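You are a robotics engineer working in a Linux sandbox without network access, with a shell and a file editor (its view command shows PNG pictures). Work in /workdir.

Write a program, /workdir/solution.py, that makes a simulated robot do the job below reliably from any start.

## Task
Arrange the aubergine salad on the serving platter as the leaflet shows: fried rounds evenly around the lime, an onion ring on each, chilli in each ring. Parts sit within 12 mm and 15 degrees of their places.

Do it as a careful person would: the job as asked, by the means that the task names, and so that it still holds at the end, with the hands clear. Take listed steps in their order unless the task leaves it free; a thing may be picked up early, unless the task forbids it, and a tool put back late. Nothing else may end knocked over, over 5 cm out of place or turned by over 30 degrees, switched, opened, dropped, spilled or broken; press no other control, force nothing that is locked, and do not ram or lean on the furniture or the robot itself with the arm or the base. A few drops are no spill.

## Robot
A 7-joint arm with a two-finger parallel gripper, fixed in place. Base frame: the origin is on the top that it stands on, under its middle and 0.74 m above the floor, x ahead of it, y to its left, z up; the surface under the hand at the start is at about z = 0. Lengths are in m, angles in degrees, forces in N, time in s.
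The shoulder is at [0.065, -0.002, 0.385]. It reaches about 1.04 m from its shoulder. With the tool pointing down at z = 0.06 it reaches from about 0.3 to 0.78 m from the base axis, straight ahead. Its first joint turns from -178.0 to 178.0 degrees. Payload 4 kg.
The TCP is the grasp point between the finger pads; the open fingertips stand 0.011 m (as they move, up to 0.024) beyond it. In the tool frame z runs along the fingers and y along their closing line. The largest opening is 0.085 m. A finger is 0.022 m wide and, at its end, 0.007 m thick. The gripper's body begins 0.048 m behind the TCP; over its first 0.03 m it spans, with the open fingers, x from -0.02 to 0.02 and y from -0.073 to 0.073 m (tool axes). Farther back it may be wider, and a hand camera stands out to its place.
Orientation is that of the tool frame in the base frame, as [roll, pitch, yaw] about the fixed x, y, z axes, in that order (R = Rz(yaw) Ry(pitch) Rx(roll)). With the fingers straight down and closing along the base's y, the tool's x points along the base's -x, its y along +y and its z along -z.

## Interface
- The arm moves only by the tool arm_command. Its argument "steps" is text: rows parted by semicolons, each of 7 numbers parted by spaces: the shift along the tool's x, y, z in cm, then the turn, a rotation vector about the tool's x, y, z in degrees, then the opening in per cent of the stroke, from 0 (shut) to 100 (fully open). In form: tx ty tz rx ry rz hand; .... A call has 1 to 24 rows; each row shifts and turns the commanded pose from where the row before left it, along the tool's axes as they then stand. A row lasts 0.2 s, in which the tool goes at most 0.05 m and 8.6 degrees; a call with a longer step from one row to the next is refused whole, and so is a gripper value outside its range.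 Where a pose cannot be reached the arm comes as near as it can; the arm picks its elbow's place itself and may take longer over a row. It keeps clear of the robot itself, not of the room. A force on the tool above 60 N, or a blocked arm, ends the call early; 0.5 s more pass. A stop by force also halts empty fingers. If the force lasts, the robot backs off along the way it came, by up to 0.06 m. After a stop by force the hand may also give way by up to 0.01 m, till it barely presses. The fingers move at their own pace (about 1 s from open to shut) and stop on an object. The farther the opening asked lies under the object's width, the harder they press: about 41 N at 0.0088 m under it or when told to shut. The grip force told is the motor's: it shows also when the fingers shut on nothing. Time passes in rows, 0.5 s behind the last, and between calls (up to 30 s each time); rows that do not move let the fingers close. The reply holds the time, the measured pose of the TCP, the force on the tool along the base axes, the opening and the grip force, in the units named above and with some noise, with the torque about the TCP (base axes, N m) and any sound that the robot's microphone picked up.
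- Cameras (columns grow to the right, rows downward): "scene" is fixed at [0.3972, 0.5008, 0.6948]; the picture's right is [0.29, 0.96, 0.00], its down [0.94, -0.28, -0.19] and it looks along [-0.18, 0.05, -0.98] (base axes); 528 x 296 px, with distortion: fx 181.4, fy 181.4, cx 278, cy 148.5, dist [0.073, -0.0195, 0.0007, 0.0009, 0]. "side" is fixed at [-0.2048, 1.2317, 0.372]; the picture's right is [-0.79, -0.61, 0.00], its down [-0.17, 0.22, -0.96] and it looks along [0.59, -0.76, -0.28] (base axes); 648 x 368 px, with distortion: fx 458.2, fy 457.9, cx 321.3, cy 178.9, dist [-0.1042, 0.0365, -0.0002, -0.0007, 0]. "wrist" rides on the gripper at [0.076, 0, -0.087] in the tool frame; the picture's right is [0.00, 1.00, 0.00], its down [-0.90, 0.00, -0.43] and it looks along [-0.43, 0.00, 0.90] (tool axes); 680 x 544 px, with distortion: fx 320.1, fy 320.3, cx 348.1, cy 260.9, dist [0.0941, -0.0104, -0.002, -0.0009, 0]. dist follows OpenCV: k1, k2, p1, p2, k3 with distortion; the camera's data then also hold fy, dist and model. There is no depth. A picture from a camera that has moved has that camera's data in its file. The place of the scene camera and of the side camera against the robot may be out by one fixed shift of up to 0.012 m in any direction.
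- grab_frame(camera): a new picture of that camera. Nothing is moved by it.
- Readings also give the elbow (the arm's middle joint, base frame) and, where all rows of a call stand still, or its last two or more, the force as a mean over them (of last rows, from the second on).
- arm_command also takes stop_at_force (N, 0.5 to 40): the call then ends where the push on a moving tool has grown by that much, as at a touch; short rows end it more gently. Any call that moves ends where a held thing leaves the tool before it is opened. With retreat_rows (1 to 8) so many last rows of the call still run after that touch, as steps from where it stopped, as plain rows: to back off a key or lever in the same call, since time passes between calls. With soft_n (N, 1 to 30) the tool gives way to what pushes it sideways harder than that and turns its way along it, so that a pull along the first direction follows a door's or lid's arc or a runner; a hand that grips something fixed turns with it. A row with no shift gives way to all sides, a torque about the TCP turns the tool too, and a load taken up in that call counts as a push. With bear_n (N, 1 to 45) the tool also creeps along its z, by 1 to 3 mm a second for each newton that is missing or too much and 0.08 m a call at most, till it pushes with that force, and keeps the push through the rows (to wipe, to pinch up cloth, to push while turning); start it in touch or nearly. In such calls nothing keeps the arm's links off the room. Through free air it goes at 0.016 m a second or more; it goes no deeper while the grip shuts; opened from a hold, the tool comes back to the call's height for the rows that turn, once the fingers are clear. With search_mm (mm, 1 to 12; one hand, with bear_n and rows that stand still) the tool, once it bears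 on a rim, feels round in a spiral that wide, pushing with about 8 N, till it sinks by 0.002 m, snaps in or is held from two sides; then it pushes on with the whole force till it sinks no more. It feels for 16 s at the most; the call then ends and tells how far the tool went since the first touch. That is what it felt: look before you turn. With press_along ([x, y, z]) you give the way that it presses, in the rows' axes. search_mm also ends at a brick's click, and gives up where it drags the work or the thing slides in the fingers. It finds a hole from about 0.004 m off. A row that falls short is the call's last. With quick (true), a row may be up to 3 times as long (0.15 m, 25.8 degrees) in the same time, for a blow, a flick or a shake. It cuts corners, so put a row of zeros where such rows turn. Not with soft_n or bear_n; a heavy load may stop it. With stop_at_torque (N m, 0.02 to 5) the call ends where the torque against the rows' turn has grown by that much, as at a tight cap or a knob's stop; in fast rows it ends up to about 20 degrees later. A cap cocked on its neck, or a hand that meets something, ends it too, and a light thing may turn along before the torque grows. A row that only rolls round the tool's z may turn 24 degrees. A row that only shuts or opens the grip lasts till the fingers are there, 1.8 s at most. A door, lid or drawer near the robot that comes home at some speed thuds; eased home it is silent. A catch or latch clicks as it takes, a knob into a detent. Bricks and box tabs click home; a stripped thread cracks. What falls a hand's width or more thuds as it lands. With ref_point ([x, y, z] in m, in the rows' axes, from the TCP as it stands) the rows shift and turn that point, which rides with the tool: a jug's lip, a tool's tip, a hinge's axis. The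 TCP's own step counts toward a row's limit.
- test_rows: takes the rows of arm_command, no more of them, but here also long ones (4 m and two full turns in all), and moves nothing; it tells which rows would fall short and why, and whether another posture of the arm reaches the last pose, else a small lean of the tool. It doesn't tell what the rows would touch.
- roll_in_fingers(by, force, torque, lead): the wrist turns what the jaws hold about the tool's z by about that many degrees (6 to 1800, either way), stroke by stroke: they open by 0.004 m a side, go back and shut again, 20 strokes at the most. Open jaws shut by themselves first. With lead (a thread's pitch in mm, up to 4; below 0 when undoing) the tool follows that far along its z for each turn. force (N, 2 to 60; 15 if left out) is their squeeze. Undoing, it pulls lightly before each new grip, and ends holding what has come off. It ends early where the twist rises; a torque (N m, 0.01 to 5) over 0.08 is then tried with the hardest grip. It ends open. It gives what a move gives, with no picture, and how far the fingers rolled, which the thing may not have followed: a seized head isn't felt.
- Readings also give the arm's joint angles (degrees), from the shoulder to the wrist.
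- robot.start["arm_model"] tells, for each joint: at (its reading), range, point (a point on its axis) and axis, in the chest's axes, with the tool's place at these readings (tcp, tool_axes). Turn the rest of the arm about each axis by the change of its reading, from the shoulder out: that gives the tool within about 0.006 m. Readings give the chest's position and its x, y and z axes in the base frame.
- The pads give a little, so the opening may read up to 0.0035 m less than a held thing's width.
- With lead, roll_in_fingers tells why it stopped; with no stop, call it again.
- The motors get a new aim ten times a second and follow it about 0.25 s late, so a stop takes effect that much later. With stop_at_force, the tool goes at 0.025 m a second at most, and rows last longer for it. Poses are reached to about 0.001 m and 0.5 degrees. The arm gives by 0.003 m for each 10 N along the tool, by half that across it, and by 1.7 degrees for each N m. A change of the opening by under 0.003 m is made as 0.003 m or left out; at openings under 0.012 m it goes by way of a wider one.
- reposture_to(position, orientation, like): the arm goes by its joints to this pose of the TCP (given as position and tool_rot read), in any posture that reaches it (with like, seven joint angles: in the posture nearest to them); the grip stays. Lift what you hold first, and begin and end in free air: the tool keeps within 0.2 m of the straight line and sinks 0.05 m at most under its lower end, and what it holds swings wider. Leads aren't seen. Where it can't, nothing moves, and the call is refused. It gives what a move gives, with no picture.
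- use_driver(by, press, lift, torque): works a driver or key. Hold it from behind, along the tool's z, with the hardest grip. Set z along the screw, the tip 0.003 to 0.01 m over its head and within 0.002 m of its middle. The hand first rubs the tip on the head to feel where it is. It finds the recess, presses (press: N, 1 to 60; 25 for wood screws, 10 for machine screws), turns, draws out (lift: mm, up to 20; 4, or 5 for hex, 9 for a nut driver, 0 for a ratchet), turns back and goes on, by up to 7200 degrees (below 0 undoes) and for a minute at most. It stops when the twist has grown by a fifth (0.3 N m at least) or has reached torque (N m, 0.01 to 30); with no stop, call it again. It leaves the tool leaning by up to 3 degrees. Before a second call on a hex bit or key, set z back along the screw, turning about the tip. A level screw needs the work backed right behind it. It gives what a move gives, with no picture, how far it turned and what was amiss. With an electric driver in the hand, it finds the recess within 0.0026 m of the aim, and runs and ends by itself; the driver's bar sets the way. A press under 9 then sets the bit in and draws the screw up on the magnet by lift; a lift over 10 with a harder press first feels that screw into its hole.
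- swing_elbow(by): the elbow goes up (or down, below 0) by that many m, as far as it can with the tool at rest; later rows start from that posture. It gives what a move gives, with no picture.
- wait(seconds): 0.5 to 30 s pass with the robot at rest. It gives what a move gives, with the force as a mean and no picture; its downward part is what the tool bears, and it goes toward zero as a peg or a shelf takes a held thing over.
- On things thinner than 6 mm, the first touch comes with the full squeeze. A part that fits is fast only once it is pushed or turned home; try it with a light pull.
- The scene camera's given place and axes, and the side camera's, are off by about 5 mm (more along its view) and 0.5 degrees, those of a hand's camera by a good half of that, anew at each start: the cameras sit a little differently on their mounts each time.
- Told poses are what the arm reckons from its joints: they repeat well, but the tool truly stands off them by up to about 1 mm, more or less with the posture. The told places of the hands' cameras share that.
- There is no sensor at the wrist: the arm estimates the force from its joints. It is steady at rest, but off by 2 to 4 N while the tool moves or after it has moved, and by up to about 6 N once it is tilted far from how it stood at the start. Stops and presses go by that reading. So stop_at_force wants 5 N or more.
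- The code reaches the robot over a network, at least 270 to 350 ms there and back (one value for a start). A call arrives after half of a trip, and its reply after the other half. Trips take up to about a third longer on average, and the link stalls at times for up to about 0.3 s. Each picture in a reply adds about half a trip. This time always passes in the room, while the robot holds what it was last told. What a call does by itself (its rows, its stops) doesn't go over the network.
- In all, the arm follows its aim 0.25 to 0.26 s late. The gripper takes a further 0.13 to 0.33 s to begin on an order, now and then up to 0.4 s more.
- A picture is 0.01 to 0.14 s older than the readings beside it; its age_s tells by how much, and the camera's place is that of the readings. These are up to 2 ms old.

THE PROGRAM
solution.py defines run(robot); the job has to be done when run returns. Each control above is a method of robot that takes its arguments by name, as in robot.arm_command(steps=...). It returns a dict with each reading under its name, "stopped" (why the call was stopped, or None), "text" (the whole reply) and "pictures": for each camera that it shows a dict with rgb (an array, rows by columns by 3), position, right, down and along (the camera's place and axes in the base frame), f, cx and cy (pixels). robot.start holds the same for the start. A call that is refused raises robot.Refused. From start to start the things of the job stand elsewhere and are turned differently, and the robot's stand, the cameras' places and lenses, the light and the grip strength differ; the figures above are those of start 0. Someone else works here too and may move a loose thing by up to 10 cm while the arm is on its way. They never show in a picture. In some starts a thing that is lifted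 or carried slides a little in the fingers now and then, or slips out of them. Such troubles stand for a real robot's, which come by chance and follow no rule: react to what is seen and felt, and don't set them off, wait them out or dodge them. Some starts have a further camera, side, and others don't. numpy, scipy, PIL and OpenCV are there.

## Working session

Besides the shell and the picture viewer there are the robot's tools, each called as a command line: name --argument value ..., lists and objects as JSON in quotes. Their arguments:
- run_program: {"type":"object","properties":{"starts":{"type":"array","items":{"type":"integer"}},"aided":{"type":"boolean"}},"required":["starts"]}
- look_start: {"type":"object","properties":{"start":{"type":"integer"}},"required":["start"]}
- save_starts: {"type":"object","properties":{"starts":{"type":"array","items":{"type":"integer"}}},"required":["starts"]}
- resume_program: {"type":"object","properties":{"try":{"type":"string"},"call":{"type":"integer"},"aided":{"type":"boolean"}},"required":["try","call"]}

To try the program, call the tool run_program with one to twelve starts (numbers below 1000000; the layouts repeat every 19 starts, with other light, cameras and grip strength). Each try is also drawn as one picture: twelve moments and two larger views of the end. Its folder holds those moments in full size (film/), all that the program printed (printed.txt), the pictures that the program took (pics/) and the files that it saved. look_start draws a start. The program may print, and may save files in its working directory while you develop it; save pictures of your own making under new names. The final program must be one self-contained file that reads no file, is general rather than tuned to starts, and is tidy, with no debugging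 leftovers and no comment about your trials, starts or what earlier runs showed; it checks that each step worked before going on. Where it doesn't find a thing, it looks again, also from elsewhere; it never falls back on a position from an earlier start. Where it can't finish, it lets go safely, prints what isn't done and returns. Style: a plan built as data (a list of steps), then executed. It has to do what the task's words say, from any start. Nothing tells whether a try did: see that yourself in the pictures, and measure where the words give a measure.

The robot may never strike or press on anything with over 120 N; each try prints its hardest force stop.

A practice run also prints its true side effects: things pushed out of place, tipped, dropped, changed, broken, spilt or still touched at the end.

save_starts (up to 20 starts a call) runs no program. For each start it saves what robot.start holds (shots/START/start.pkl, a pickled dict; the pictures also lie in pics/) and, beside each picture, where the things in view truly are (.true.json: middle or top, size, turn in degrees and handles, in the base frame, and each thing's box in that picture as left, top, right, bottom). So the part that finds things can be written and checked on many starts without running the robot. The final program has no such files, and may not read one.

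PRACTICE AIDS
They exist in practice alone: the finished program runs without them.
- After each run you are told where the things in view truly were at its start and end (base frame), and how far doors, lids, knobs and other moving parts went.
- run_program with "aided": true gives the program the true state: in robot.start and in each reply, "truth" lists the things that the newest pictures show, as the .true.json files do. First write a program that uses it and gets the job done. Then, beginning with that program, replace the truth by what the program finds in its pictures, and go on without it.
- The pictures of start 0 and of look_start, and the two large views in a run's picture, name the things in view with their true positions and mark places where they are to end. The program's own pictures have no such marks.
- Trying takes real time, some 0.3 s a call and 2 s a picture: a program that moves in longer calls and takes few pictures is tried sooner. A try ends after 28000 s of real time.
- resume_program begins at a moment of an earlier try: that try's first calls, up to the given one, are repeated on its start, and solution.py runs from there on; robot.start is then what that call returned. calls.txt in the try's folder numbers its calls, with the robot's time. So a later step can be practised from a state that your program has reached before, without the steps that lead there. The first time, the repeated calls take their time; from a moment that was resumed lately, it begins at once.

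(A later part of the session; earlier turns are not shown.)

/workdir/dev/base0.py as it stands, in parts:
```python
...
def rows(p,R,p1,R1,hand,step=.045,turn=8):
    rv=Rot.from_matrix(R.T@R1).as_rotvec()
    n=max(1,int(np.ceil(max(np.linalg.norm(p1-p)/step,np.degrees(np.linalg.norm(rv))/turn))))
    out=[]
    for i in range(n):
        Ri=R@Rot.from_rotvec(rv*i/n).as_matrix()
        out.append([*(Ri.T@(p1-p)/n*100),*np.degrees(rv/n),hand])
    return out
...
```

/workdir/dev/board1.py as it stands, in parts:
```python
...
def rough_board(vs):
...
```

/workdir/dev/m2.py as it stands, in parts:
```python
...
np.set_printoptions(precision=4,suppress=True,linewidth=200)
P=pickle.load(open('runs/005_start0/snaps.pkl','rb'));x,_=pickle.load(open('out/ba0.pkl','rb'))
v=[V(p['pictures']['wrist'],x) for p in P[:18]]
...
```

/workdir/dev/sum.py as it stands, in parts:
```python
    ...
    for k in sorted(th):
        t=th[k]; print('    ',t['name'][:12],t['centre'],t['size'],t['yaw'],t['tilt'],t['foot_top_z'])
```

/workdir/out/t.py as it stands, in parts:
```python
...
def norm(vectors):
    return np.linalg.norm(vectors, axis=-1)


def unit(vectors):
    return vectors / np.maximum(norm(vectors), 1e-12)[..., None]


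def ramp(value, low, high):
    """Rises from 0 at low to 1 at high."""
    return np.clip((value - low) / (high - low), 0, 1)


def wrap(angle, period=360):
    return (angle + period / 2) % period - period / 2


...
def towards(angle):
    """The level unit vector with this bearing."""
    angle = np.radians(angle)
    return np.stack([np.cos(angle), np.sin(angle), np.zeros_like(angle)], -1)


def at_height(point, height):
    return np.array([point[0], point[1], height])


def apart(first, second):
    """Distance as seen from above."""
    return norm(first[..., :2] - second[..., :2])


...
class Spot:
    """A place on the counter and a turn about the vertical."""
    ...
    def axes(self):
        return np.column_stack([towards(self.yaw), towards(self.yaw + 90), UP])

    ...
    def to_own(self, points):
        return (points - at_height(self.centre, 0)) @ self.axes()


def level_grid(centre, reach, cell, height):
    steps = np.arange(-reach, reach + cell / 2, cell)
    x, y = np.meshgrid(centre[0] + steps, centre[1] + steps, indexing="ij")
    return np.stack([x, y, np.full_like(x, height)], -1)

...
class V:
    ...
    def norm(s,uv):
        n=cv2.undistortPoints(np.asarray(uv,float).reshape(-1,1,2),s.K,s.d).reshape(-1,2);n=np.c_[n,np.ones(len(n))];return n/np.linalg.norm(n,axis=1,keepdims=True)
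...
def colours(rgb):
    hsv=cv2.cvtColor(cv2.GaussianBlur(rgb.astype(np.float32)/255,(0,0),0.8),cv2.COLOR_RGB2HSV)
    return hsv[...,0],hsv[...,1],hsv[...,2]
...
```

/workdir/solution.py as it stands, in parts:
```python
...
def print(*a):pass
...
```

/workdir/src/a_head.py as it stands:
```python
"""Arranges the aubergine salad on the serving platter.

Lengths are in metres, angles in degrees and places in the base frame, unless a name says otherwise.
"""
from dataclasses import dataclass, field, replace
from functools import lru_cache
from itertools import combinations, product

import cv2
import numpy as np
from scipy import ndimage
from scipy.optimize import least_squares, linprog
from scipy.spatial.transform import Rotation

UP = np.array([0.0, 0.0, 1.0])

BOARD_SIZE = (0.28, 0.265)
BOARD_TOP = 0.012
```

```bash
cd /workdir; cat > src/c_hand.py <<'E'

# ---------------------------------------------------------------- the hand's shape

def fingertip(opening):
    """How far the fingertips stand beyond the TCP: they swing forward as they shut."""
    return 0.0252 - FINGER_LINK + np.sqrt(FINGER_LINK ** 2 - (opening / 2 - 0.005) ** 2)


def finger_blocks(opening):
    """The fingers and their linkage as tapered blocks, each with two ends (x0, x1, y0, y1, z)."""
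    gap, tip, half = opening / 2, fingertip(opening), FINGER_WIDTH / 2
    elbow = 0.062 + 0.13 * opening
    left = [((-half, half, gap, gap + 0.007, tip), (-half, half, gap, gap + 0.007, tip - 0.038)),
            ((-half, half, gap, gap + 0.013, tip - 0.005), (-0.013, 0.013, gap, gap + 0.028, tip - 0.04)),
            ((-0.02, 0.02, gap, gap + 0.031, tip - 0.04), (-0.02, 0.02, 0, elbow, -0.06)),
            ((-0.02, 0.02, 0, elbow, -0.06), (-0.02, 0.02, 0, elbow - 0.005, -0.092))]
    right = [tuple((x0, x1, -y0, -y1, z) for x0, x1, y0, y1, z in block) for block in left]
    return left + right


def block_points(block, spacing):
    """Points on the surface of a tapered block."""
    near, far = np.array(block)
    sizes = np.abs([far[1] - far[0], far[3] - far[2], far[4] - near[4]])
    shares = np.array(list(product(*(np.linspace(0, 1, int(np.ceil(s / spacing)) + 1) for s in sizes))))
    a, b, c = shares[((shares == 0) | (shares == 1)).any(1)].T
    x0, x1, y0, y1, z = (near + c[:, None] * (far - near)).T
    return np.column_stack([x0 + a * (x1 - x0), y0 + b * (y1 - y0), z])

E
cat > src/d_view.py <<'E'

# ---------------------------------------------------------------- pictures

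def sample(image, pixels):
    flat = pixels.reshape(-1, pixels.shape[-2], 2).astype(np.float32)
    return cv2.remap(image, flat, None, cv2.INTER_LINEAR).reshape(pixels.shape[:-1] + image.shape[2:])


class View:
    """A picture and its camera. With an opening it is the hand's, and the fingers are masked."""

    def __init__(self, picture, opening=None, mount=np.zeros(6)):
        self.rgb = cv2.GaussianBlur(np.float32(picture["rgb"]) / 255, (0, 0), 0.7)
        self.lens = np.array([[picture["f"], 0, picture["cx"]],
                              [0, picture.get("fy", picture["f"]), picture["cy"]], [0, 0, 1]])
        self.dist = np.array(picture.get("dist", np.zeros(5)), float)
        self.told_place = np.array(picture["position"], float)
        self.told_turn = Rotation.from_matrix(np.column_stack([picture[k] for k in ("right", "down", "along")]))
        self.set_mount(mount)
        self.clear = np.ones(self.rgb.shape[:2], np.float32)
        if opening is not None:
            self.mask_fingers(opening)

    def set_mount(self, mount):
        """Applies the camera's shift (m) and turn (rad) on its mount, both in its own axes."""
        self.place = self.told_place + self.told_turn.apply(mount[:3])
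        self.axes = (self.told_turn * Rotation.from_rotvec(mount[3:])).as_matrix()

    def mask_fingers(self, opening):
        to_base = self.told_turn.as_matrix() @ CAMERA_AXES.T
        edge = 8 if np.any(self.place != self.told_place) else 32
        for block in finger_blocks(opening) + [PALM]:
            pixels = self.project((block_points(block, 0.02) - CAMERA_PLACE) @ to_base.T + self.told_place)
            hull = cv2.convexHull(np.int32(pixels))
            cv2.fillConvexPoly(self.clear, hull, 0)
            cv2.polylines(self.clear, [hull], True, 0, edge)

    def project(self, points):
        local = (points - self.place) @ self.axes
        depth = np.maximum(local[..., 2], 1e-3)
        x, y = local[..., 0] / depth, local[..., 1] / depth
        r2 = np.minimum(x * x + y * y, 4)
        k1, k2, p1, p2, k3 = self.dist
        gain = 1 + r2 * (k1 + r2 * (k2 + r2 * k3))
        bent = np.stack([x * gain + 2 * p1 * x * y + p2 * (r2 + 2 * x * x),
                         y * gain + 2 * p2 * x * y + p1 * (r2 + 2 * y * y)], -1)
        return np.clip(bent * np.diag(self.lens)[:2] + self.lens[:2, 2], -9999, 9999)

    def on_level(self, pixel, height):
        """Where the ray through a pixel meets the level plane at this height."""
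        x, y = cv2.undistortPoints(np.array([[pixel]], float), self.lens, self.dist).ravel()
        ray = self.axes @ [x, y, 1]
        return self.place + ray * (height - self.place[2]) / min(ray[2], -1e-3)

    def sees(self, points):
        return sample(self.clear, self.project(points)) > 0.99

    def read(self, image, points):
        return sample(image, self.project(points))

    def tint(self, name):
        """How well each pixel fits a named colour, from 0 to 1."""
        hsv = cv2.cvtColor(self.rgb, cv2.COLOR_RGB2HSV)
        hsv[..., 0] = wrap(hsv[..., 0] - 60) + 60
        fit = self.clear.copy()
        for channel, (a, b, c, d) in zip(cv2.split(hsv), TINTS[name]):
            fit *= ramp(channel, a, b) * ramp(channel, d, c)
        return fit

E
cat >> src/a_head.py <<'E'
PLATTER_RADIUS = 0.126
PLATTER_BAND = (0.118, 0.019)

FINGER_LINK = 0.05715
FINGER_WIDTH = 0.022
PALM = ((-0.02, 0.02, -0.025, 0.025, -0.048), (-0.025, 0.025, -0.042, 0.042, -0.092))
CAMERA_PLACE = np.array([0.0765, 0.0, -0.087])
CAMERA_AXES = np.column_stack([[0, 1, 0], [-0.9025, 0, -0.4307], [-0.4307, 0, 0.9025]])

# Colours as ranges of hue, saturation and value: none below, full from, full to, none above.
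ANY = (-2, -1, 2, 3)
TINTS = {
    "wood": ((17, 23, 38, 44), (0.3, 0.42, 0.7, 0.8), (0.25, 0.36, 2, 3)),
    "counter": ((-400, -360, 360, 400), ANY, (-2, -1, 0.3, 0.45)),
}
E
cat > dev/cal0.py <<'E'
import pickle,glob,sys
np.set_printoptions(precision=2,suppress=True,linewidth=200)
def board_rim(b,size,view):
    t=np.linspace(-.45,.45,30);P=[];D=[]
    for k in range(4):
        n=towards(90.*k);a=towards(90.*k+90)
        P.append((n/2+t[:,None]*a)*[*size,0]);D.append(np.tile(n,(30,1)))
    P=b.to_base(np.vstack(P))+UP*.011;D=np.vstack(D)@b.axes().T
    return P,D
def band(c,r,z):
    D=towards(np.arange(0,360,3.));return at_height(c,z)+r*D,D
def trace(v,img,P,D,reach,ridge):
    o=np.arange(-reach,reach,.0004);Q=P[:,None]+o[:,None]*D[:,None];T=np.cross(UP,D)
    prof=sum(v.read(img,Q+T[:,None]*s) for s in np.linspace(-.003,.003,5))/5
    resp=-ndimage.gaussian_filter1d(prof,5 if ridge else 2,order=2 if ridge else 1,mode='nearest')
    i=resp[:,1:-1].argmax(1)+1;k=np.arange(len(P));a,b,c=resp[k,i-1],resp[k,i],resp[k,i+1]
    off=o[i]+.0004*.5*(a-c)/np.minimum(a-2*b+c,-1e-9)
    ok=v.sees(Q).all(1);ok&=b>.4*np.percentile(b[ok],75) if ok.any() else False
    uv=v.project(P+off[:,None]*D);t=unit(v.project(P+T*.001)-v.project(P));return ok,uv,t[:,::-1]*[1,-1]
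def cal(vs,b0,pc,free=False):
    x=np.r_[np.zeros(6),b0.centre[:2],np.radians(b0.yaw),pc[:2],.28,.265,.118,.019];x0=x.copy()
    for reach in (.025,.008,.006):
        obs=[]
        for v in vs:
            v.set_mount(x[:6]);P,D=board_rim(Spot(x[6:8],np.degrees(x[8])),x[11:13],v)
            o1=trace(v,v.rgb[...,0]-v.rgb[...,2]*.5,P,D,reach,False);o1=(o1[0]&(((v.place-P)*D).sum(1)<0),)+o1[1:]
            o2=trace(v,v.rgb[...,0]*1.0-v.rgb[...,1],*band(x[9:11],*x[13:15]),.008,True)
            obs.append((v,o1,o2))
        def res(x,sep=False):
            out=[]
            for v,o1,o2 in obs:
                v.set_mount(x[:6])
                for (ok,uv,n),P in ((o1,board_rim(Spot(x[6:8],np.degrees(x[8])),x[11:13],v)[0]),(o2,band(x[9:11],*x[13:15])[0])):
                    out.append(((v.project(P)-uv)*n).sum(1)[ok])
            if sep:return out
            return np.concatenate(out+[x[:6]/[.003,.003,.003,.005,.005,.005]])
        x=least_squares(res,x,loss='cauchy',f_scale=1.,x_scale=.003).x
    return x,res(x,True)
out={}
for f in sorted(glob.glob('runs/007_start*/snaps.pkl')):
    s=int(f.split('start')[1].split('/')[0]);P=pickle.load(open(f,'rb'));vs=[View(p['pictures']['wrist'],.085) for p in P]
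    pl=[t for t in P[6]['truth'] if t['name']=='serving platter'][0]
    from cam import V
    b=rough_board([V(p['pictures']['wrist']) for p in P[:2]]);b.yaw=b.yaw if b.yaw<20 else b.yaw-90
    x,e=cal(vs,b,np.array(pl['centre']))
    print(s,x[:3]*1000,np.degrees(x[3:6]),'b',x[6:8]*1000,round(np.degrees(x[8]),2),'perr',(x[9:11]-pl['centre'][:2])*1000,x[11:]*1000,round(np.median(abs(np.concatenate(e[::2]))),2),round(np.median(abs(np.concatenate(e[1::2]))),2))
    out[s]=x
pickle.dump(out,open('out/cal7.pkl','wb'))
E
(cat src/[a-d]_*.py; echo "import sys;sys.path.insert(0,'dev')"; sed -n '1,/return Spot/p' dev/board1.py; cat dev/cal0.py) > out/t.py; time python3 out/t.py
```

```text
1 [-2.77 -0.64 -2.76] [-0.3  -0.1  -0.16] b [329.32 513.22] 0.08 perr [-0.97  0.75] [279.38 264.61 118.2   20.34] 0.14 0.13
10 [-0.95  0.5   1.42] [-0.1   0.05 -0.27] b [631.54 164.62] -44.96 perr [1.29 0.12] [279.9  265.05 118.44  20.79] 0.08 0.07
11 [1.19 0.27 4.32] [-0.28  0.21 -0.11] b [666.61 200.29] -45.01 perr [0.22 0.02] [279.38 264.38 118.37  20.83] 0.11 0.14
12 [-1.   -1.33  3.05] [-0.16 -0.11  0.33] b [596.52 129.19] -45.0 perr [1.11 0.25] [280.06 265.15 118.36  20.86] 0.11 0.09
17 [-0.84  3.06 -1.63] [0.05 0.22 0.  ] b [454.37 -13.35] -45.07 perr [ 0.03 -1.24] [279.16 264.2  118.4   20.45] 0.15 0.09
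2 [ 1.06 -0.52 -0.91] [-0.56 -0.03 -0.24] b [558.62 165.17] -44.98 perr [-1.68  0.3 ] [280.07 265.09 118.35  20.7 ] 0.09 0.1
3 [ 1.33 -1.6   1.36] [-0.32 -0.15  0.11] b [559.97  94.23] -45.02 perr [0.1  0.01] [279.44 264.58 118.28  20.46] 0.11 0.11
4 [ 3.14 -0.04  1.29] [-0.38 -0.04  0.21] b [562.94  86.17] -44.2 perr [0.72 0.23] [279.33 264.3  118.51  20.42] 0.08 0.07
5 [1.16 5.2  0.79] [-0.15 -0.02  0.43] b [329.65 512.1 ] 0.0 perr [-0.56 -0.11] [279.51 264.55 118.39  20.67] 0.11 0.11
7 [ 4.3   0.13 -3.18] [-0.23 -0.25 -0.13] b [596.43 128.01] -45.06 perr [ 0.67 -0.95] [279.55 264.47 118.5   20.98] 0.1 0.07
real	0m21.881s
user	0m31.918s
sys	0m0.291s
```

```bash
cd /workdir; (cat src/[a-d]_*.py; cat <<'E'
import pickle
C=pickle.load(open('out/cal7.pkl','rb'));ims=[];pol=[]
for s in sorted(C):
    x=C[s];P=pickle.load(open(f'runs/007_start{s}/snaps.pkl','rb'));vs=[View(p['pictures']['wrist'],.085,x[:6]) for p in P]
    b=Spot(x[6:8],np.degrees(x[8]))
    X,Y=np.meshgrid(np.arange(.4,-.46,-.002),np.arange(.48,-.5,-.002),indexing='ij');G=b.to_base(np.stack([X,Y,0*X+.006],-1))
    W=np.array([v.sees(G)/(apart(G,v.place)+.05) for v in vs[:6]]);I=np.array([v.read(v.rgb,G) for v in vs[:6]])
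    im=np.take_along_axis(I,W.argmax(0)[None,...,None],0)[0];im=(im[...,::-1]*255).astype('u1').copy()
    px=lambda x,y:(int(round((.48-y)/.002)),int(round((.4-x)/.002)))
    cv2.rectangle(im,px(.158,.009),px(.35,.433),(255,255,0));cv2.rectangle(im,px(.163,-.276),px(.35,-.7),(255,255,0))
    cv2.rectangle(im,px(.009,-.16),px(.132,-.352),(255,255,0));cv2.circle(im,px(-.095,-.2165),26,(255,255,0));cv2.circle(im,px(.069,-.182),4,(0,0,255))
    cv2.putText(im,str(s),(5,420),0,1,(0,255,255),2);ims.append(im)
    A,R=np.meshgrid(np.arange(-180,180,.2),np.arange(.124,.09,-.0005));v=vs[6]
    pl=[t for t in P[6]['truth'] if t['name']=='serving platter'][0]
    Q=at_height(x[9:11],0)+towards(A+b.yaw)*R[...,None]+UP*(.0207-(.1184-R)*.2)[...,None]
    im=(v.read(v.rgb,Q)[...,::-1]*255).astype('u1').copy();cv2.putText(im,f"{s} {wrap(pl['yaw']-b.yaw):.0f}",(5,20),0,.7,(255,0,0),2);pol.append(im)
    print(s,np.round(b.to_own(at_height(x[9:11],0)),3))
ims+=[ims[0]*0]*2
cv2.imwrite('out/a.png',np.vstack([np.hstack(ims[i:i+4]) for i in range(0,12,4)]));cv2.imwrite('out/b.png',np.vstack(pol))
E
) > out/t.py; python3 out/t.py
```

```text
1 [0.01  0.288 0.   ]
2 [-0.002  0.286  0.   ]
3 [0.004 0.293 0.   ]
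4 [0.013 0.283 0.   ]
5 [-0.007  0.276  0.   ]
7 [0.012 0.301 0.   ]
10 [0.014 0.299 0.   ]
11 [-0.077  0.321  0.   ]
12 [-0.017  0.317  0.   ]
17 [0.01  0.288 0.   ]
```

View /workdir/out/a.png

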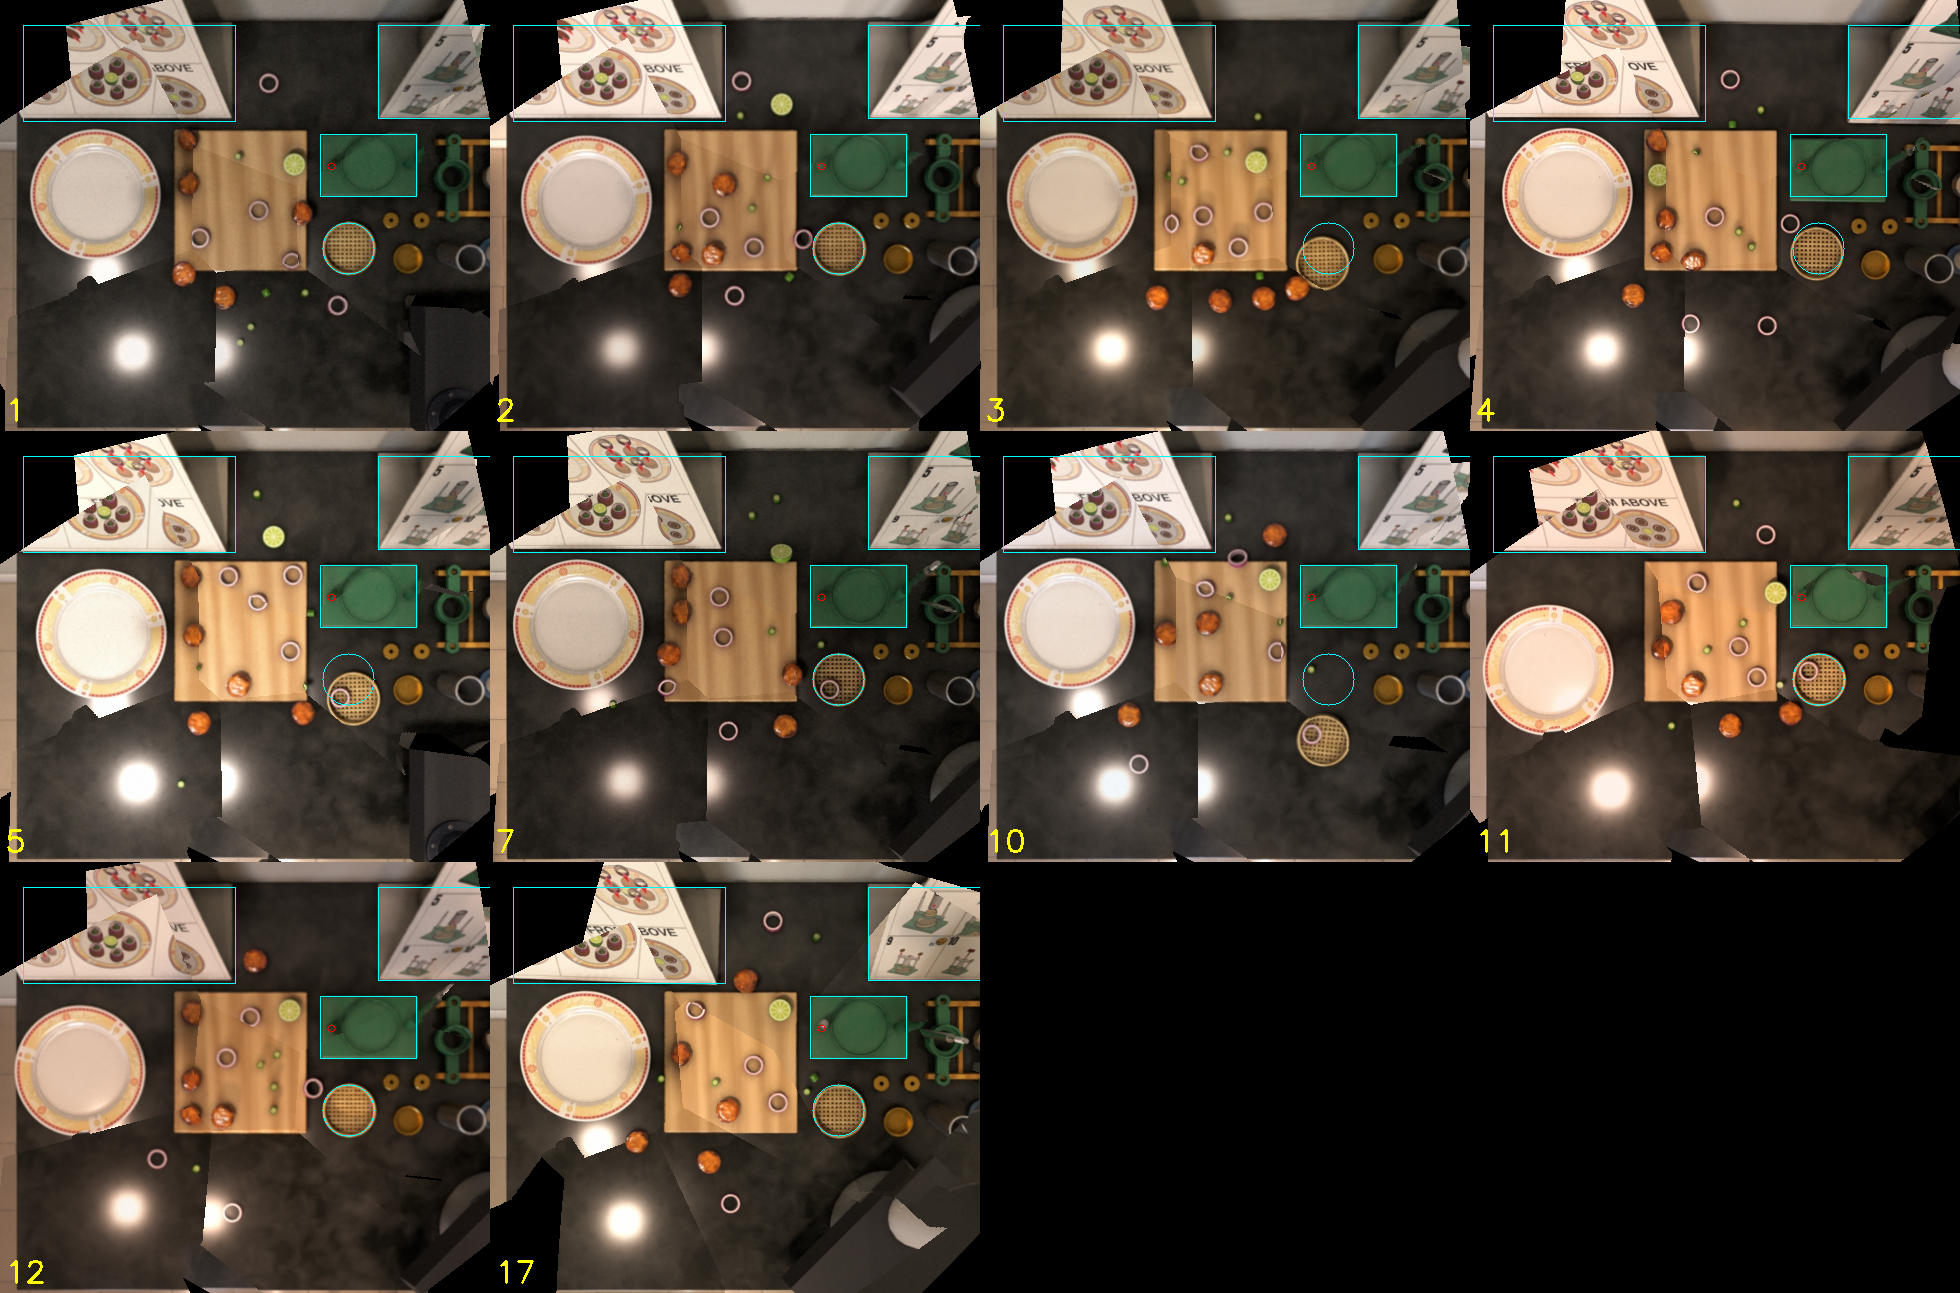

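View /workdir/out/b.png

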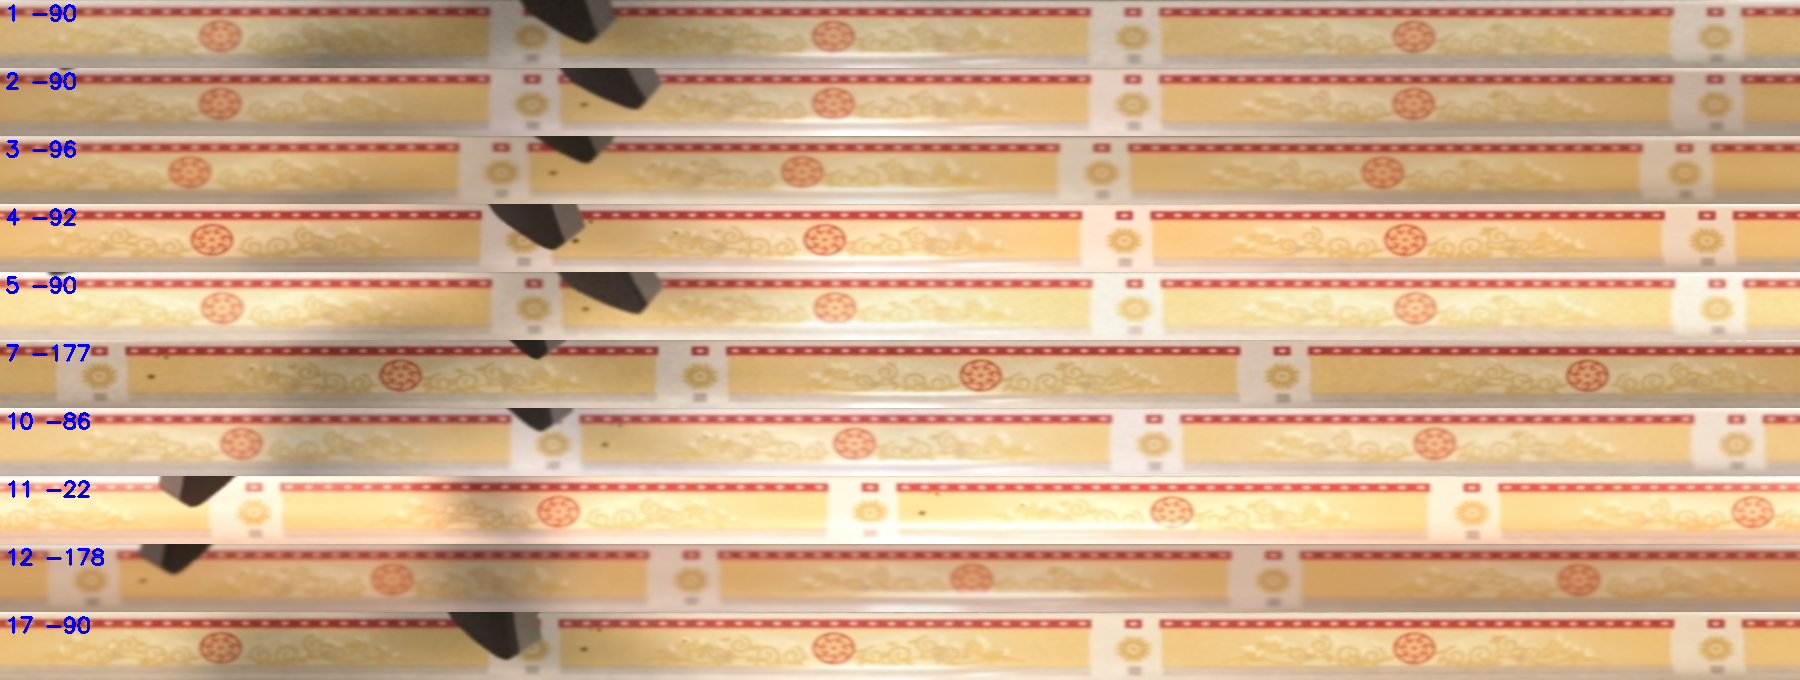

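```bash
cd /workdir; (cat src/[a-d]_*.py; cat <<'E'
import pickle
P=pickle.load(open('runs/005_start0/snaps.pkl','rb'));x,_=pickle.load(open('out/ba0.pkl','rb'))
v=View(P[3]['pictures']['wrist'],.085,x)
U,W=np.meshgrid(np.arange(.62,.48,-.0002),np.arange(.15,.01,-.0002));Q=np.stack([.438+W*.503,U,W*.864],-1)
im=v.read(v.rgb,Q);g=im.mean(-1)
lab,n=ndimage.label(ndimage.binary_opening(ndimage.binary_fill_holes((g<.42)&(np.hypot(*(np.indices(g.shape)-np.array([380,340])[:,None,None]))<215)),iterations=12))
c=np.array(ndimage.center_of_mass(lab>0,lab,range(1,n+1)));m=c.mean(0);a=ndimage.sum(lab>0,lab,range(1,n+1))
print(m,np.hypot(*(c-m).T),np.degrees(np.arctan2(-(c-m)[:,0],(c-m)[:,1])),np.sqrt(a/np.pi))
A,R=np.meshgrid(np.radians(np.arange(-180,180,.2)),np.arange(300,180,-1.))
pol=sample(im,np.stack([m[1]+R*np.cos(A),m[0]-R*np.sin(A)],-1));red=(pol[...,0]-pol[...,1]).mean(1);rb=300-red.argmax();print('band px',rb,'slot radius',np.hypot(*(c-m).T).mean()/rb*.1184)
y=((pol[...,0]-pol[...,2])/pol[...,0])[300-rb+6:300-rb+14].mean(0);y=ndimage.uniform_filter1d(y,70,mode='wrap')
print('panels',[round(i*.2-180,1) for i in np.where(y==ndimage.minimum_filter1d(y,700,mode='wrap'))[0]])
C=pickle.load(open('out/cal7.pkl','rb'));rows=[]
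for s in sorted(C):
    x=C[s];P=pickle.load(open(f'runs/007_start{s}/snaps.pkl','rb'));vs=[View(p['pictures']['wrist'],.085,x[:6]) for p in P]
    T={tuple(t['centre']):t for p in P for t in p['truth']};print(s,len(T),end='; ')
    for c,t in T.items():
        if t['tilt']>3 or t['foot_top_z'][0]==.004:
            c=np.array(c);o=sorted([i for i in range(8) if vs[i].sees(c+towards(np.arange(0,360,60.))*.02).all()],key=lambda i:norm(vs[i].place-c))[:2]
            for i in o:
                k=(40 if 'chilli' in t['name'] else 70)
                im=cv2.resize(cv2.getRectSubPix(P[i]['pictures']['wrist']['rgb'],(k,k),tuple(vs[i].project(c))),(200,200),interpolation=cv2.INTER_CUBIC)[...,::-1].copy()
                cv2.putText(im,f"{s} t{t['tilt']}",(2,14),0,.5,(0,255,255));rows.append(im)
rows+=[rows[0]*0]*(-len(rows)%10)
cv2.imwrite('out/a.png',np.vstack([np.hstack(rows[i:i+10]) for i in range(0,len(rows),10)]))
E
) > out/t.py; python3 out/t.py
```

```text
[400.92350143 312.00897609] [116.87934302 117.0317989  116.76403398   0.15606702 116.96354693
 116.89438282] [  90.26013295   18.23723888  162.30050202  174.23455449  -53.70609956
 -125.85197691] [48.70037948 48.86025119 49.3367581  44.05377823 49.43665954 49.36900646]
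band px 243 slot radius 0.04748093144253495
panels [np.float64(-108.0), np.float64(15.2), np.float64(135.4)]
1 16; 2 16; 3 16; 4 17; 5 17; 7 17; 10 16; 11 16; 12 16; 17 16; /workdir/out/t.py:218: RuntimeWarning: invalid value encountered in divide
  y=((pol[...,0]-pol[...,2])/pol[...,0])[300-rb+6:300-rb+14].mean(0);y=ndimage.uniform_filter1d(y,70,mode='wrap')
```

View /workdir/out/a.png

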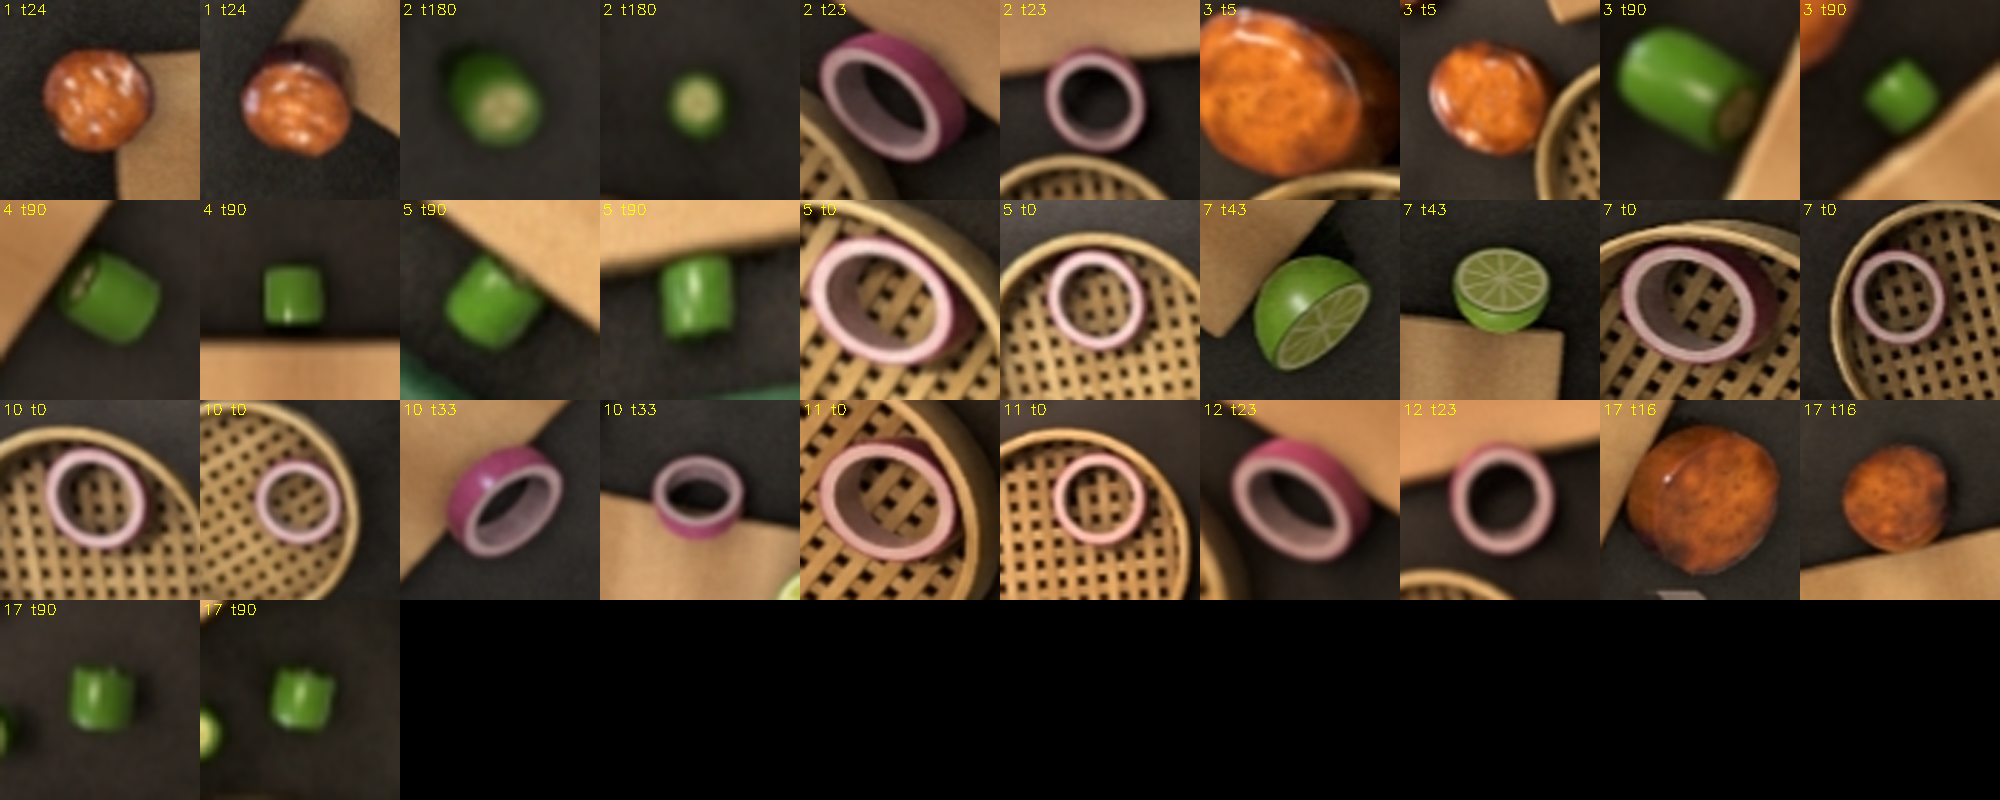

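```bash
cd /workdir; (cat src/[a-d]_*.py; cat <<'E'
import pickle
np.set_printoptions(precision=2,suppress=True,linewidth=200)
C=pickle.load(open('out/cal7.pkl','rb'));S={}
for s in sorted(C):
    x=C[s];P=pickle.load(open(f'runs/007_start{s}/snaps.pkl','rb'));vs=[View(p['pictures']['wrist'],.085,x[:6]) for p in P]
    b=Spot(x[6:8],np.degrees(x[8]));G=b.to_base(level_grid((0,0),.12,.005,.012))
    m=np.array([np.median(v.read(v.rgb,G)[v.sees(G)],0) for v in vs]);G2=level_grid(x[9:11],.05,.005,.006);w=np.median(vs[6].read(vs[6].rgb,G2).reshape(-1,3),0)
    print(s,np.median(m,0),'exp',m[:,1],'g/r',(m[:,1]/m[:,0]).round(2)[[0,3,6]],'white',w)
    gain=np.array([.8,.6,.38])/np.median(m,0)
    T={tuple(t['centre']):t for p in P for t in p['truth']}
    for v in vs:
        hsv=cv2.cvtColor(np.float32(v.rgb*gain),cv2.COLOR_RGB2HSV);hsv[...,0]=wrap(hsv[...,0]-60)+60
        def add(n,Q):
            if Q.size:S.setdefault(n,[]).append(v.read(hsv,Q)[v.sees(Q)])
        D=towards(np.arange(0,360,10.))
        for c,t in T.items():
            c=np.array(c);n=t['name'].split()[1]
            if t['tilt']>3 or apart(c,v.place)>.3 or n=='platter':continue
            top=at_height(c,t['foot_top_z'][1]);R=t['size'][0]/2
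            for r in {'aubergine':(.005,.012,.018,.02),'onion':(.0165,),'chilli':(.002,),'half':(.008,.015,.018)}[n]:add(n+' top',top+r*D)
            if n=='chilli':add('chilli rim',top+.0055*D)
            f=(D@unit(v.place-c))>.35
            add(n+' side',(c+R*D*(.85 if n=='half' else 1))[f])
            if t['foot_top_z'][0]==.012 and np.abs(b.to_own(c)).max()<.1:add('board by '+n,(at_height(c,.012)+(R+.004)*D)[(D@unit(v.place-c))>0])
        add('board',b.to_base(level_grid((0,0),.12,.01,.012)));add('press',b.to_base(level_grid((.07,-.26),.045,.01,.012)));add('counter',b.to_base(level_grid((-.3,.1),.1,.01,0)));add('platter',G2)
        add('brass',b.to_base(level_grid((-.117,-.335),.015,.003,.005)))
for n in sorted(S):
    a=np.vstack(S[n]);print(f'{n:20}',len(a),*[np.percentile(a[:,k],[2,10,50,90,98]).round(0 if k==0 else 2) for k in range(3)])
E
) > out/t.py; python3 out/t.py
```

```text
1 [0.63 0.47 0.31] exp [0.48 0.52 0.51 0.46 0.45 0.36 0.4  0.52] g/r [0.76 0.75 0.76] white [0.82 0.76 0.7 ]
2 [0.65 0.46 0.3 ] exp [0.46 0.51 0.51 0.46 0.36 0.39 0.5  0.46] g/r [0.72 0.71 0.74] white [0.83 0.74 0.68]
3 [0.74 0.54 0.32] exp [0.55 0.57 0.54 0.5  0.54 0.4  0.47 0.53] g/r [0.72 0.71 0.72] white [0.86 0.77 0.67]
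4 [0.74 0.53 0.32] exp [0.56 0.58 0.55 0.52 0.5  0.44 0.5  0.53] g/r [0.71 0.7  0.72] white [0.97 0.86 0.76]
5 [0.86 0.64 0.42] exp [0.7  0.69 0.67 0.64 0.6  0.44 0.51 0.65] g/r [0.76 0.74 0.76] white [0.98 0.95 0.89]
7 [0.6  0.43 0.27] exp [0.47 0.46 0.44 0.42 0.36 0.36 0.31 0.45] g/r [0.72 0.71 0.58] white [0.82 0.74 0.66]
10 [0.71 0.53 0.36] exp [0.54 0.61 0.58 0.55 0.51 0.43 0.36 0.53] g/r [0.75 0.74 0.51] white [0.96 0.9  0.84]
11 [0.79 0.54 0.32] exp [0.62 0.62 0.62 0.52 0.52 0.38 0.37 0.55] g/r [0.69 0.67 0.63] white [1.   0.96 0.86]
12 [0.71 0.49 0.3 ] exp [0.49 0.54 0.56 0.52 0.42 0.36 0.35 0.5 ] g/r [0.69 0.67 0.66] white [0.83 0.71 0.62]
17 [0.74 0.54 0.32] exp [0.63 0.58 0.58 0.5  0.53 0.43 0.53 0.54] g/r [0.73 0.72 0.72] white [0.94 0.86 0.75]
aubergine side       1152 [-3.  7. 23. 26. 28.] [0.46 0.54 0.69 0.87 0.96] [0.11 0.15 0.31 0.48 0.61]
aubergine top        28929 [17. 19. 23. 26. 28.] [0.31 0.59 0.77 0.83 0.86] [0.39 0.52 0.77 0.94 1.03]
board                31167 [14. 25. 32. 34. 56.] [0.28 0.46 0.51 0.58 0.8 ] [0.4  0.58 0.81 0.92 0.98]
board by aubergine   946 [28. 29. 30. 32. 33.] [0.45 0.48 0.52 0.57 0.6 ] [0.32 0.41 0.66 0.76 0.82]
board by chilli      1320 [30. 30. 32. 34. 35.] [0.45 0.47 0.51 0.56 0.58] [0.43 0.53 0.73 0.83 0.9 ]
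board by half        72 [29. 29. 30. 33. 33.] [0.5  0.51 0.55 0.58 0.59] [0.34 0.48 0.66 0.75 0.76]
board by onion       1885 [27. 28. 30. 31. 32.] [0.45 0.47 0.51 0.56 0.58] [0.43 0.5  0.69 0.79 0.86]
brass                2269 [33. 35. 36. 37. 38.] [0.76 0.78 0.81 0.86 0.95] [0.36 0.41 0.48 0.54 0.59]
chilli rim           5452 [47. 55. 69. 80. 87.] [0.27 0.39 0.53 0.65 0.74] [0.33 0.4  0.55 0.7  0.86]
chilli side          606 [45. 56. 79. 91. 92.] [0.56 0.64 0.77 0.92 0.96] [0.11 0.15 0.28 0.5  0.57]
chilli top           5457 [51. 53. 57. 62. 67.] [0.32 0.36 0.42 0.45 0.47] [0.53 0.67 0.79 0.88 0.95]
counter              12866 [17. 26. 32. 39. 75.] [0.07 0.15 0.2  0.25 0.39] [0.15 0.2  0.27 0.65 1.08]
half side            141 [53. 55. 65. 83. 83.] [0.47 0.56 0.63 0.74 0.8 ] [0.23 0.32 0.49 0.58 0.68]
half top             3791 [55. 57. 60. 65. 67.] [0.29 0.32 0.43 0.53 0.57] [0.69 0.79 0.87 0.97 1.02]
onion side           838 [-24. -18.   1.  17.  36.] [0.37 0.44 0.54 0.66 0.71] [0.18 0.21 0.37 0.59 0.81]
onion top            6571 [-4.  2. 11. 20. 37.] [0.06 0.14 0.2  0.24 0.28] [0.66 0.78 0.9  1.02 1.12]
platter              18258 [ 26.  29.  34.  56. 121.] [0.06 0.09 0.14 0.17 0.17] [0.9  0.92 1.02 1.08 1.11]
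press                2682 [ 38. 122. 129. 132. 135.] [0.28 0.35 0.39 0.43 0.48] [0.24 0.3  0.39 0.44 0.47]
```

```bash
cd /workdir; python3 - <<'E'
s=open('src/d_view.py').read()
s=s[:s.index("    def tint(")]+'''    def tint(self, name):
        """How well each pixel fits the colour of a named thing, from 0 to 1."""
        if self.tints is None:
            self.tints = colour_tints(self.rgb, self.gains)
        return self.tints[name]

    def balance(self, gains):
        self.gains, self.tints = np.float32(gains), None

'''
s=s.replace("mount=np.zeros(6)):","mount=np.zeros(6), gains=LAMPLIGHT_GAINS):").replace("        self.set_mount(mount)\n","        self.set_mount(mount)\n        self.balance(gains)\n")
s=s.replace('''class View:''','''def colour_tints(rgb, gains):
    """Soft masks of the things' colours. Redness is zero on grey, white and wood, in light or shade."""
    burnt = ramp(rgb[..., 0], 0.93, 0.99)
    r, g, b = cv2.split(rgb * gains)
    light = (r + g + b) / 3
    redness = (r - 1.7 * g + 0.7 * b) / (light + 0.1)
    yellowness = (g - b) / (light + 0.1)
    warmth = (r - b) / (light + 0.1)
    ridge = cv2.morphologyEx(b, cv2.MORPH_TOPHAT, np.ones((15, 15), np.uint8)) / (b + 0.2)
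    return {
        "light": light,
        "red": r - g,
        "fried": ramp(redness, 0.07, 0.19) * ramp(yellowness + 0.3 * ramp(light, 0.3, 0.1), 0.03, 0.12),
        "onion": np.maximum(ramp(redness, 0.06, 0.14), ramp(ridge, 0.15, 0.3)) * ramp(yellowness, 0.22, 0.1),
        "purple": ramp(redness - yellowness, 0.03, 0.15),
        "green": ramp(-redness - 0.1 * burnt, 0.12, 0.32) * ramp(warmth, -0.03, 0.1),
        "teal": ramp(-redness, 0.2, 0.4) * ramp(warmth, 0.05, -0.05),
        "wood": ramp(warmth, 0.22, 0.38) * ramp(abs(redness), 0.22, 0.12) * ramp(light, 0.22, 0.36),
        "pale": ramp(light, 0.35, 0.6) * ramp(warmth, 0.4, 0.25),
        "counter": ramp(light, 0.5, 0.32) * ramp(np.hypot(redness, warmth), 0.35, 0.2),
        "yellow": ramp(warmth, 0.1, 0.4),
    }


class View:''')
open('src/d_view.py','w').write(s)
s=open('src/a_head.py').read()
s=s[:s.index("# Colours as")].replace("(0.118, 0.019)","(0.1184, 0.0207)")+'''BOARD_COLOUR = np.array([0.8, 0.655, 0.45])
LAMPLIGHT_GAINS = (1.1, 1.23, 1.4)
'''
open('src/a_head.py','w').write(s)
E
cat > dev/load7.py <<'E'
import pickle,time
np.set_printoptions(precision=2,suppress=True,linewidth=200)
C=pickle.load(open('out/cal7.pkl','rb'))
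def load7(s):
    x=C[s];P=pickle.load(open(f'runs/007_start{s}/snaps.pkl','rb'));vs=[View(p['pictures']['wrist'],.085,x[:6]) for p in P]
    b=Spot(at_height(x[6:8],0),np.degrees(x[8]));G=b.to_base(level_grid((0,0),.12,.005,.012))
    g=BOARD_COLOUR/np.median(np.vstack([v.read(v.rgb,G)[v.sees(G)] for v in vs[:4]]),0)
    for v in vs:v.balance(g)
    return vs,b,list({tuple(t['centre']):t for p in P for t in p['truth']}.values()),x
E
(cat src/[a-d]_*.py dev/load7.py; cat <<'E'
ims=[]
for s,i in ((5,0),(11,0),(1,4)):
    v=load7(s)[0][i];t=v.tint
    ims.append(np.hstack([np.clip(v.rgb*v.gains,0,1)*(.5+.5*v.clear[...,None]),np.dstack([t('fried'),t('green'),t('onion')]),np.dstack([t('wood'),t('teal'),t('pale')])+.25*t('counter')[...,None]])[:470])
cv2.imwrite('out/a.png',np.vstack(ims)[...,::-1].clip(0,1)*255)
E
) > out/t.py; python3 out/t.py
```

```text
[ WARN:0@1.647] global loadsave.cpp:1063 imwrite_ Unsupported depth image for selected encoder is fallbacked to CV_8U.
```

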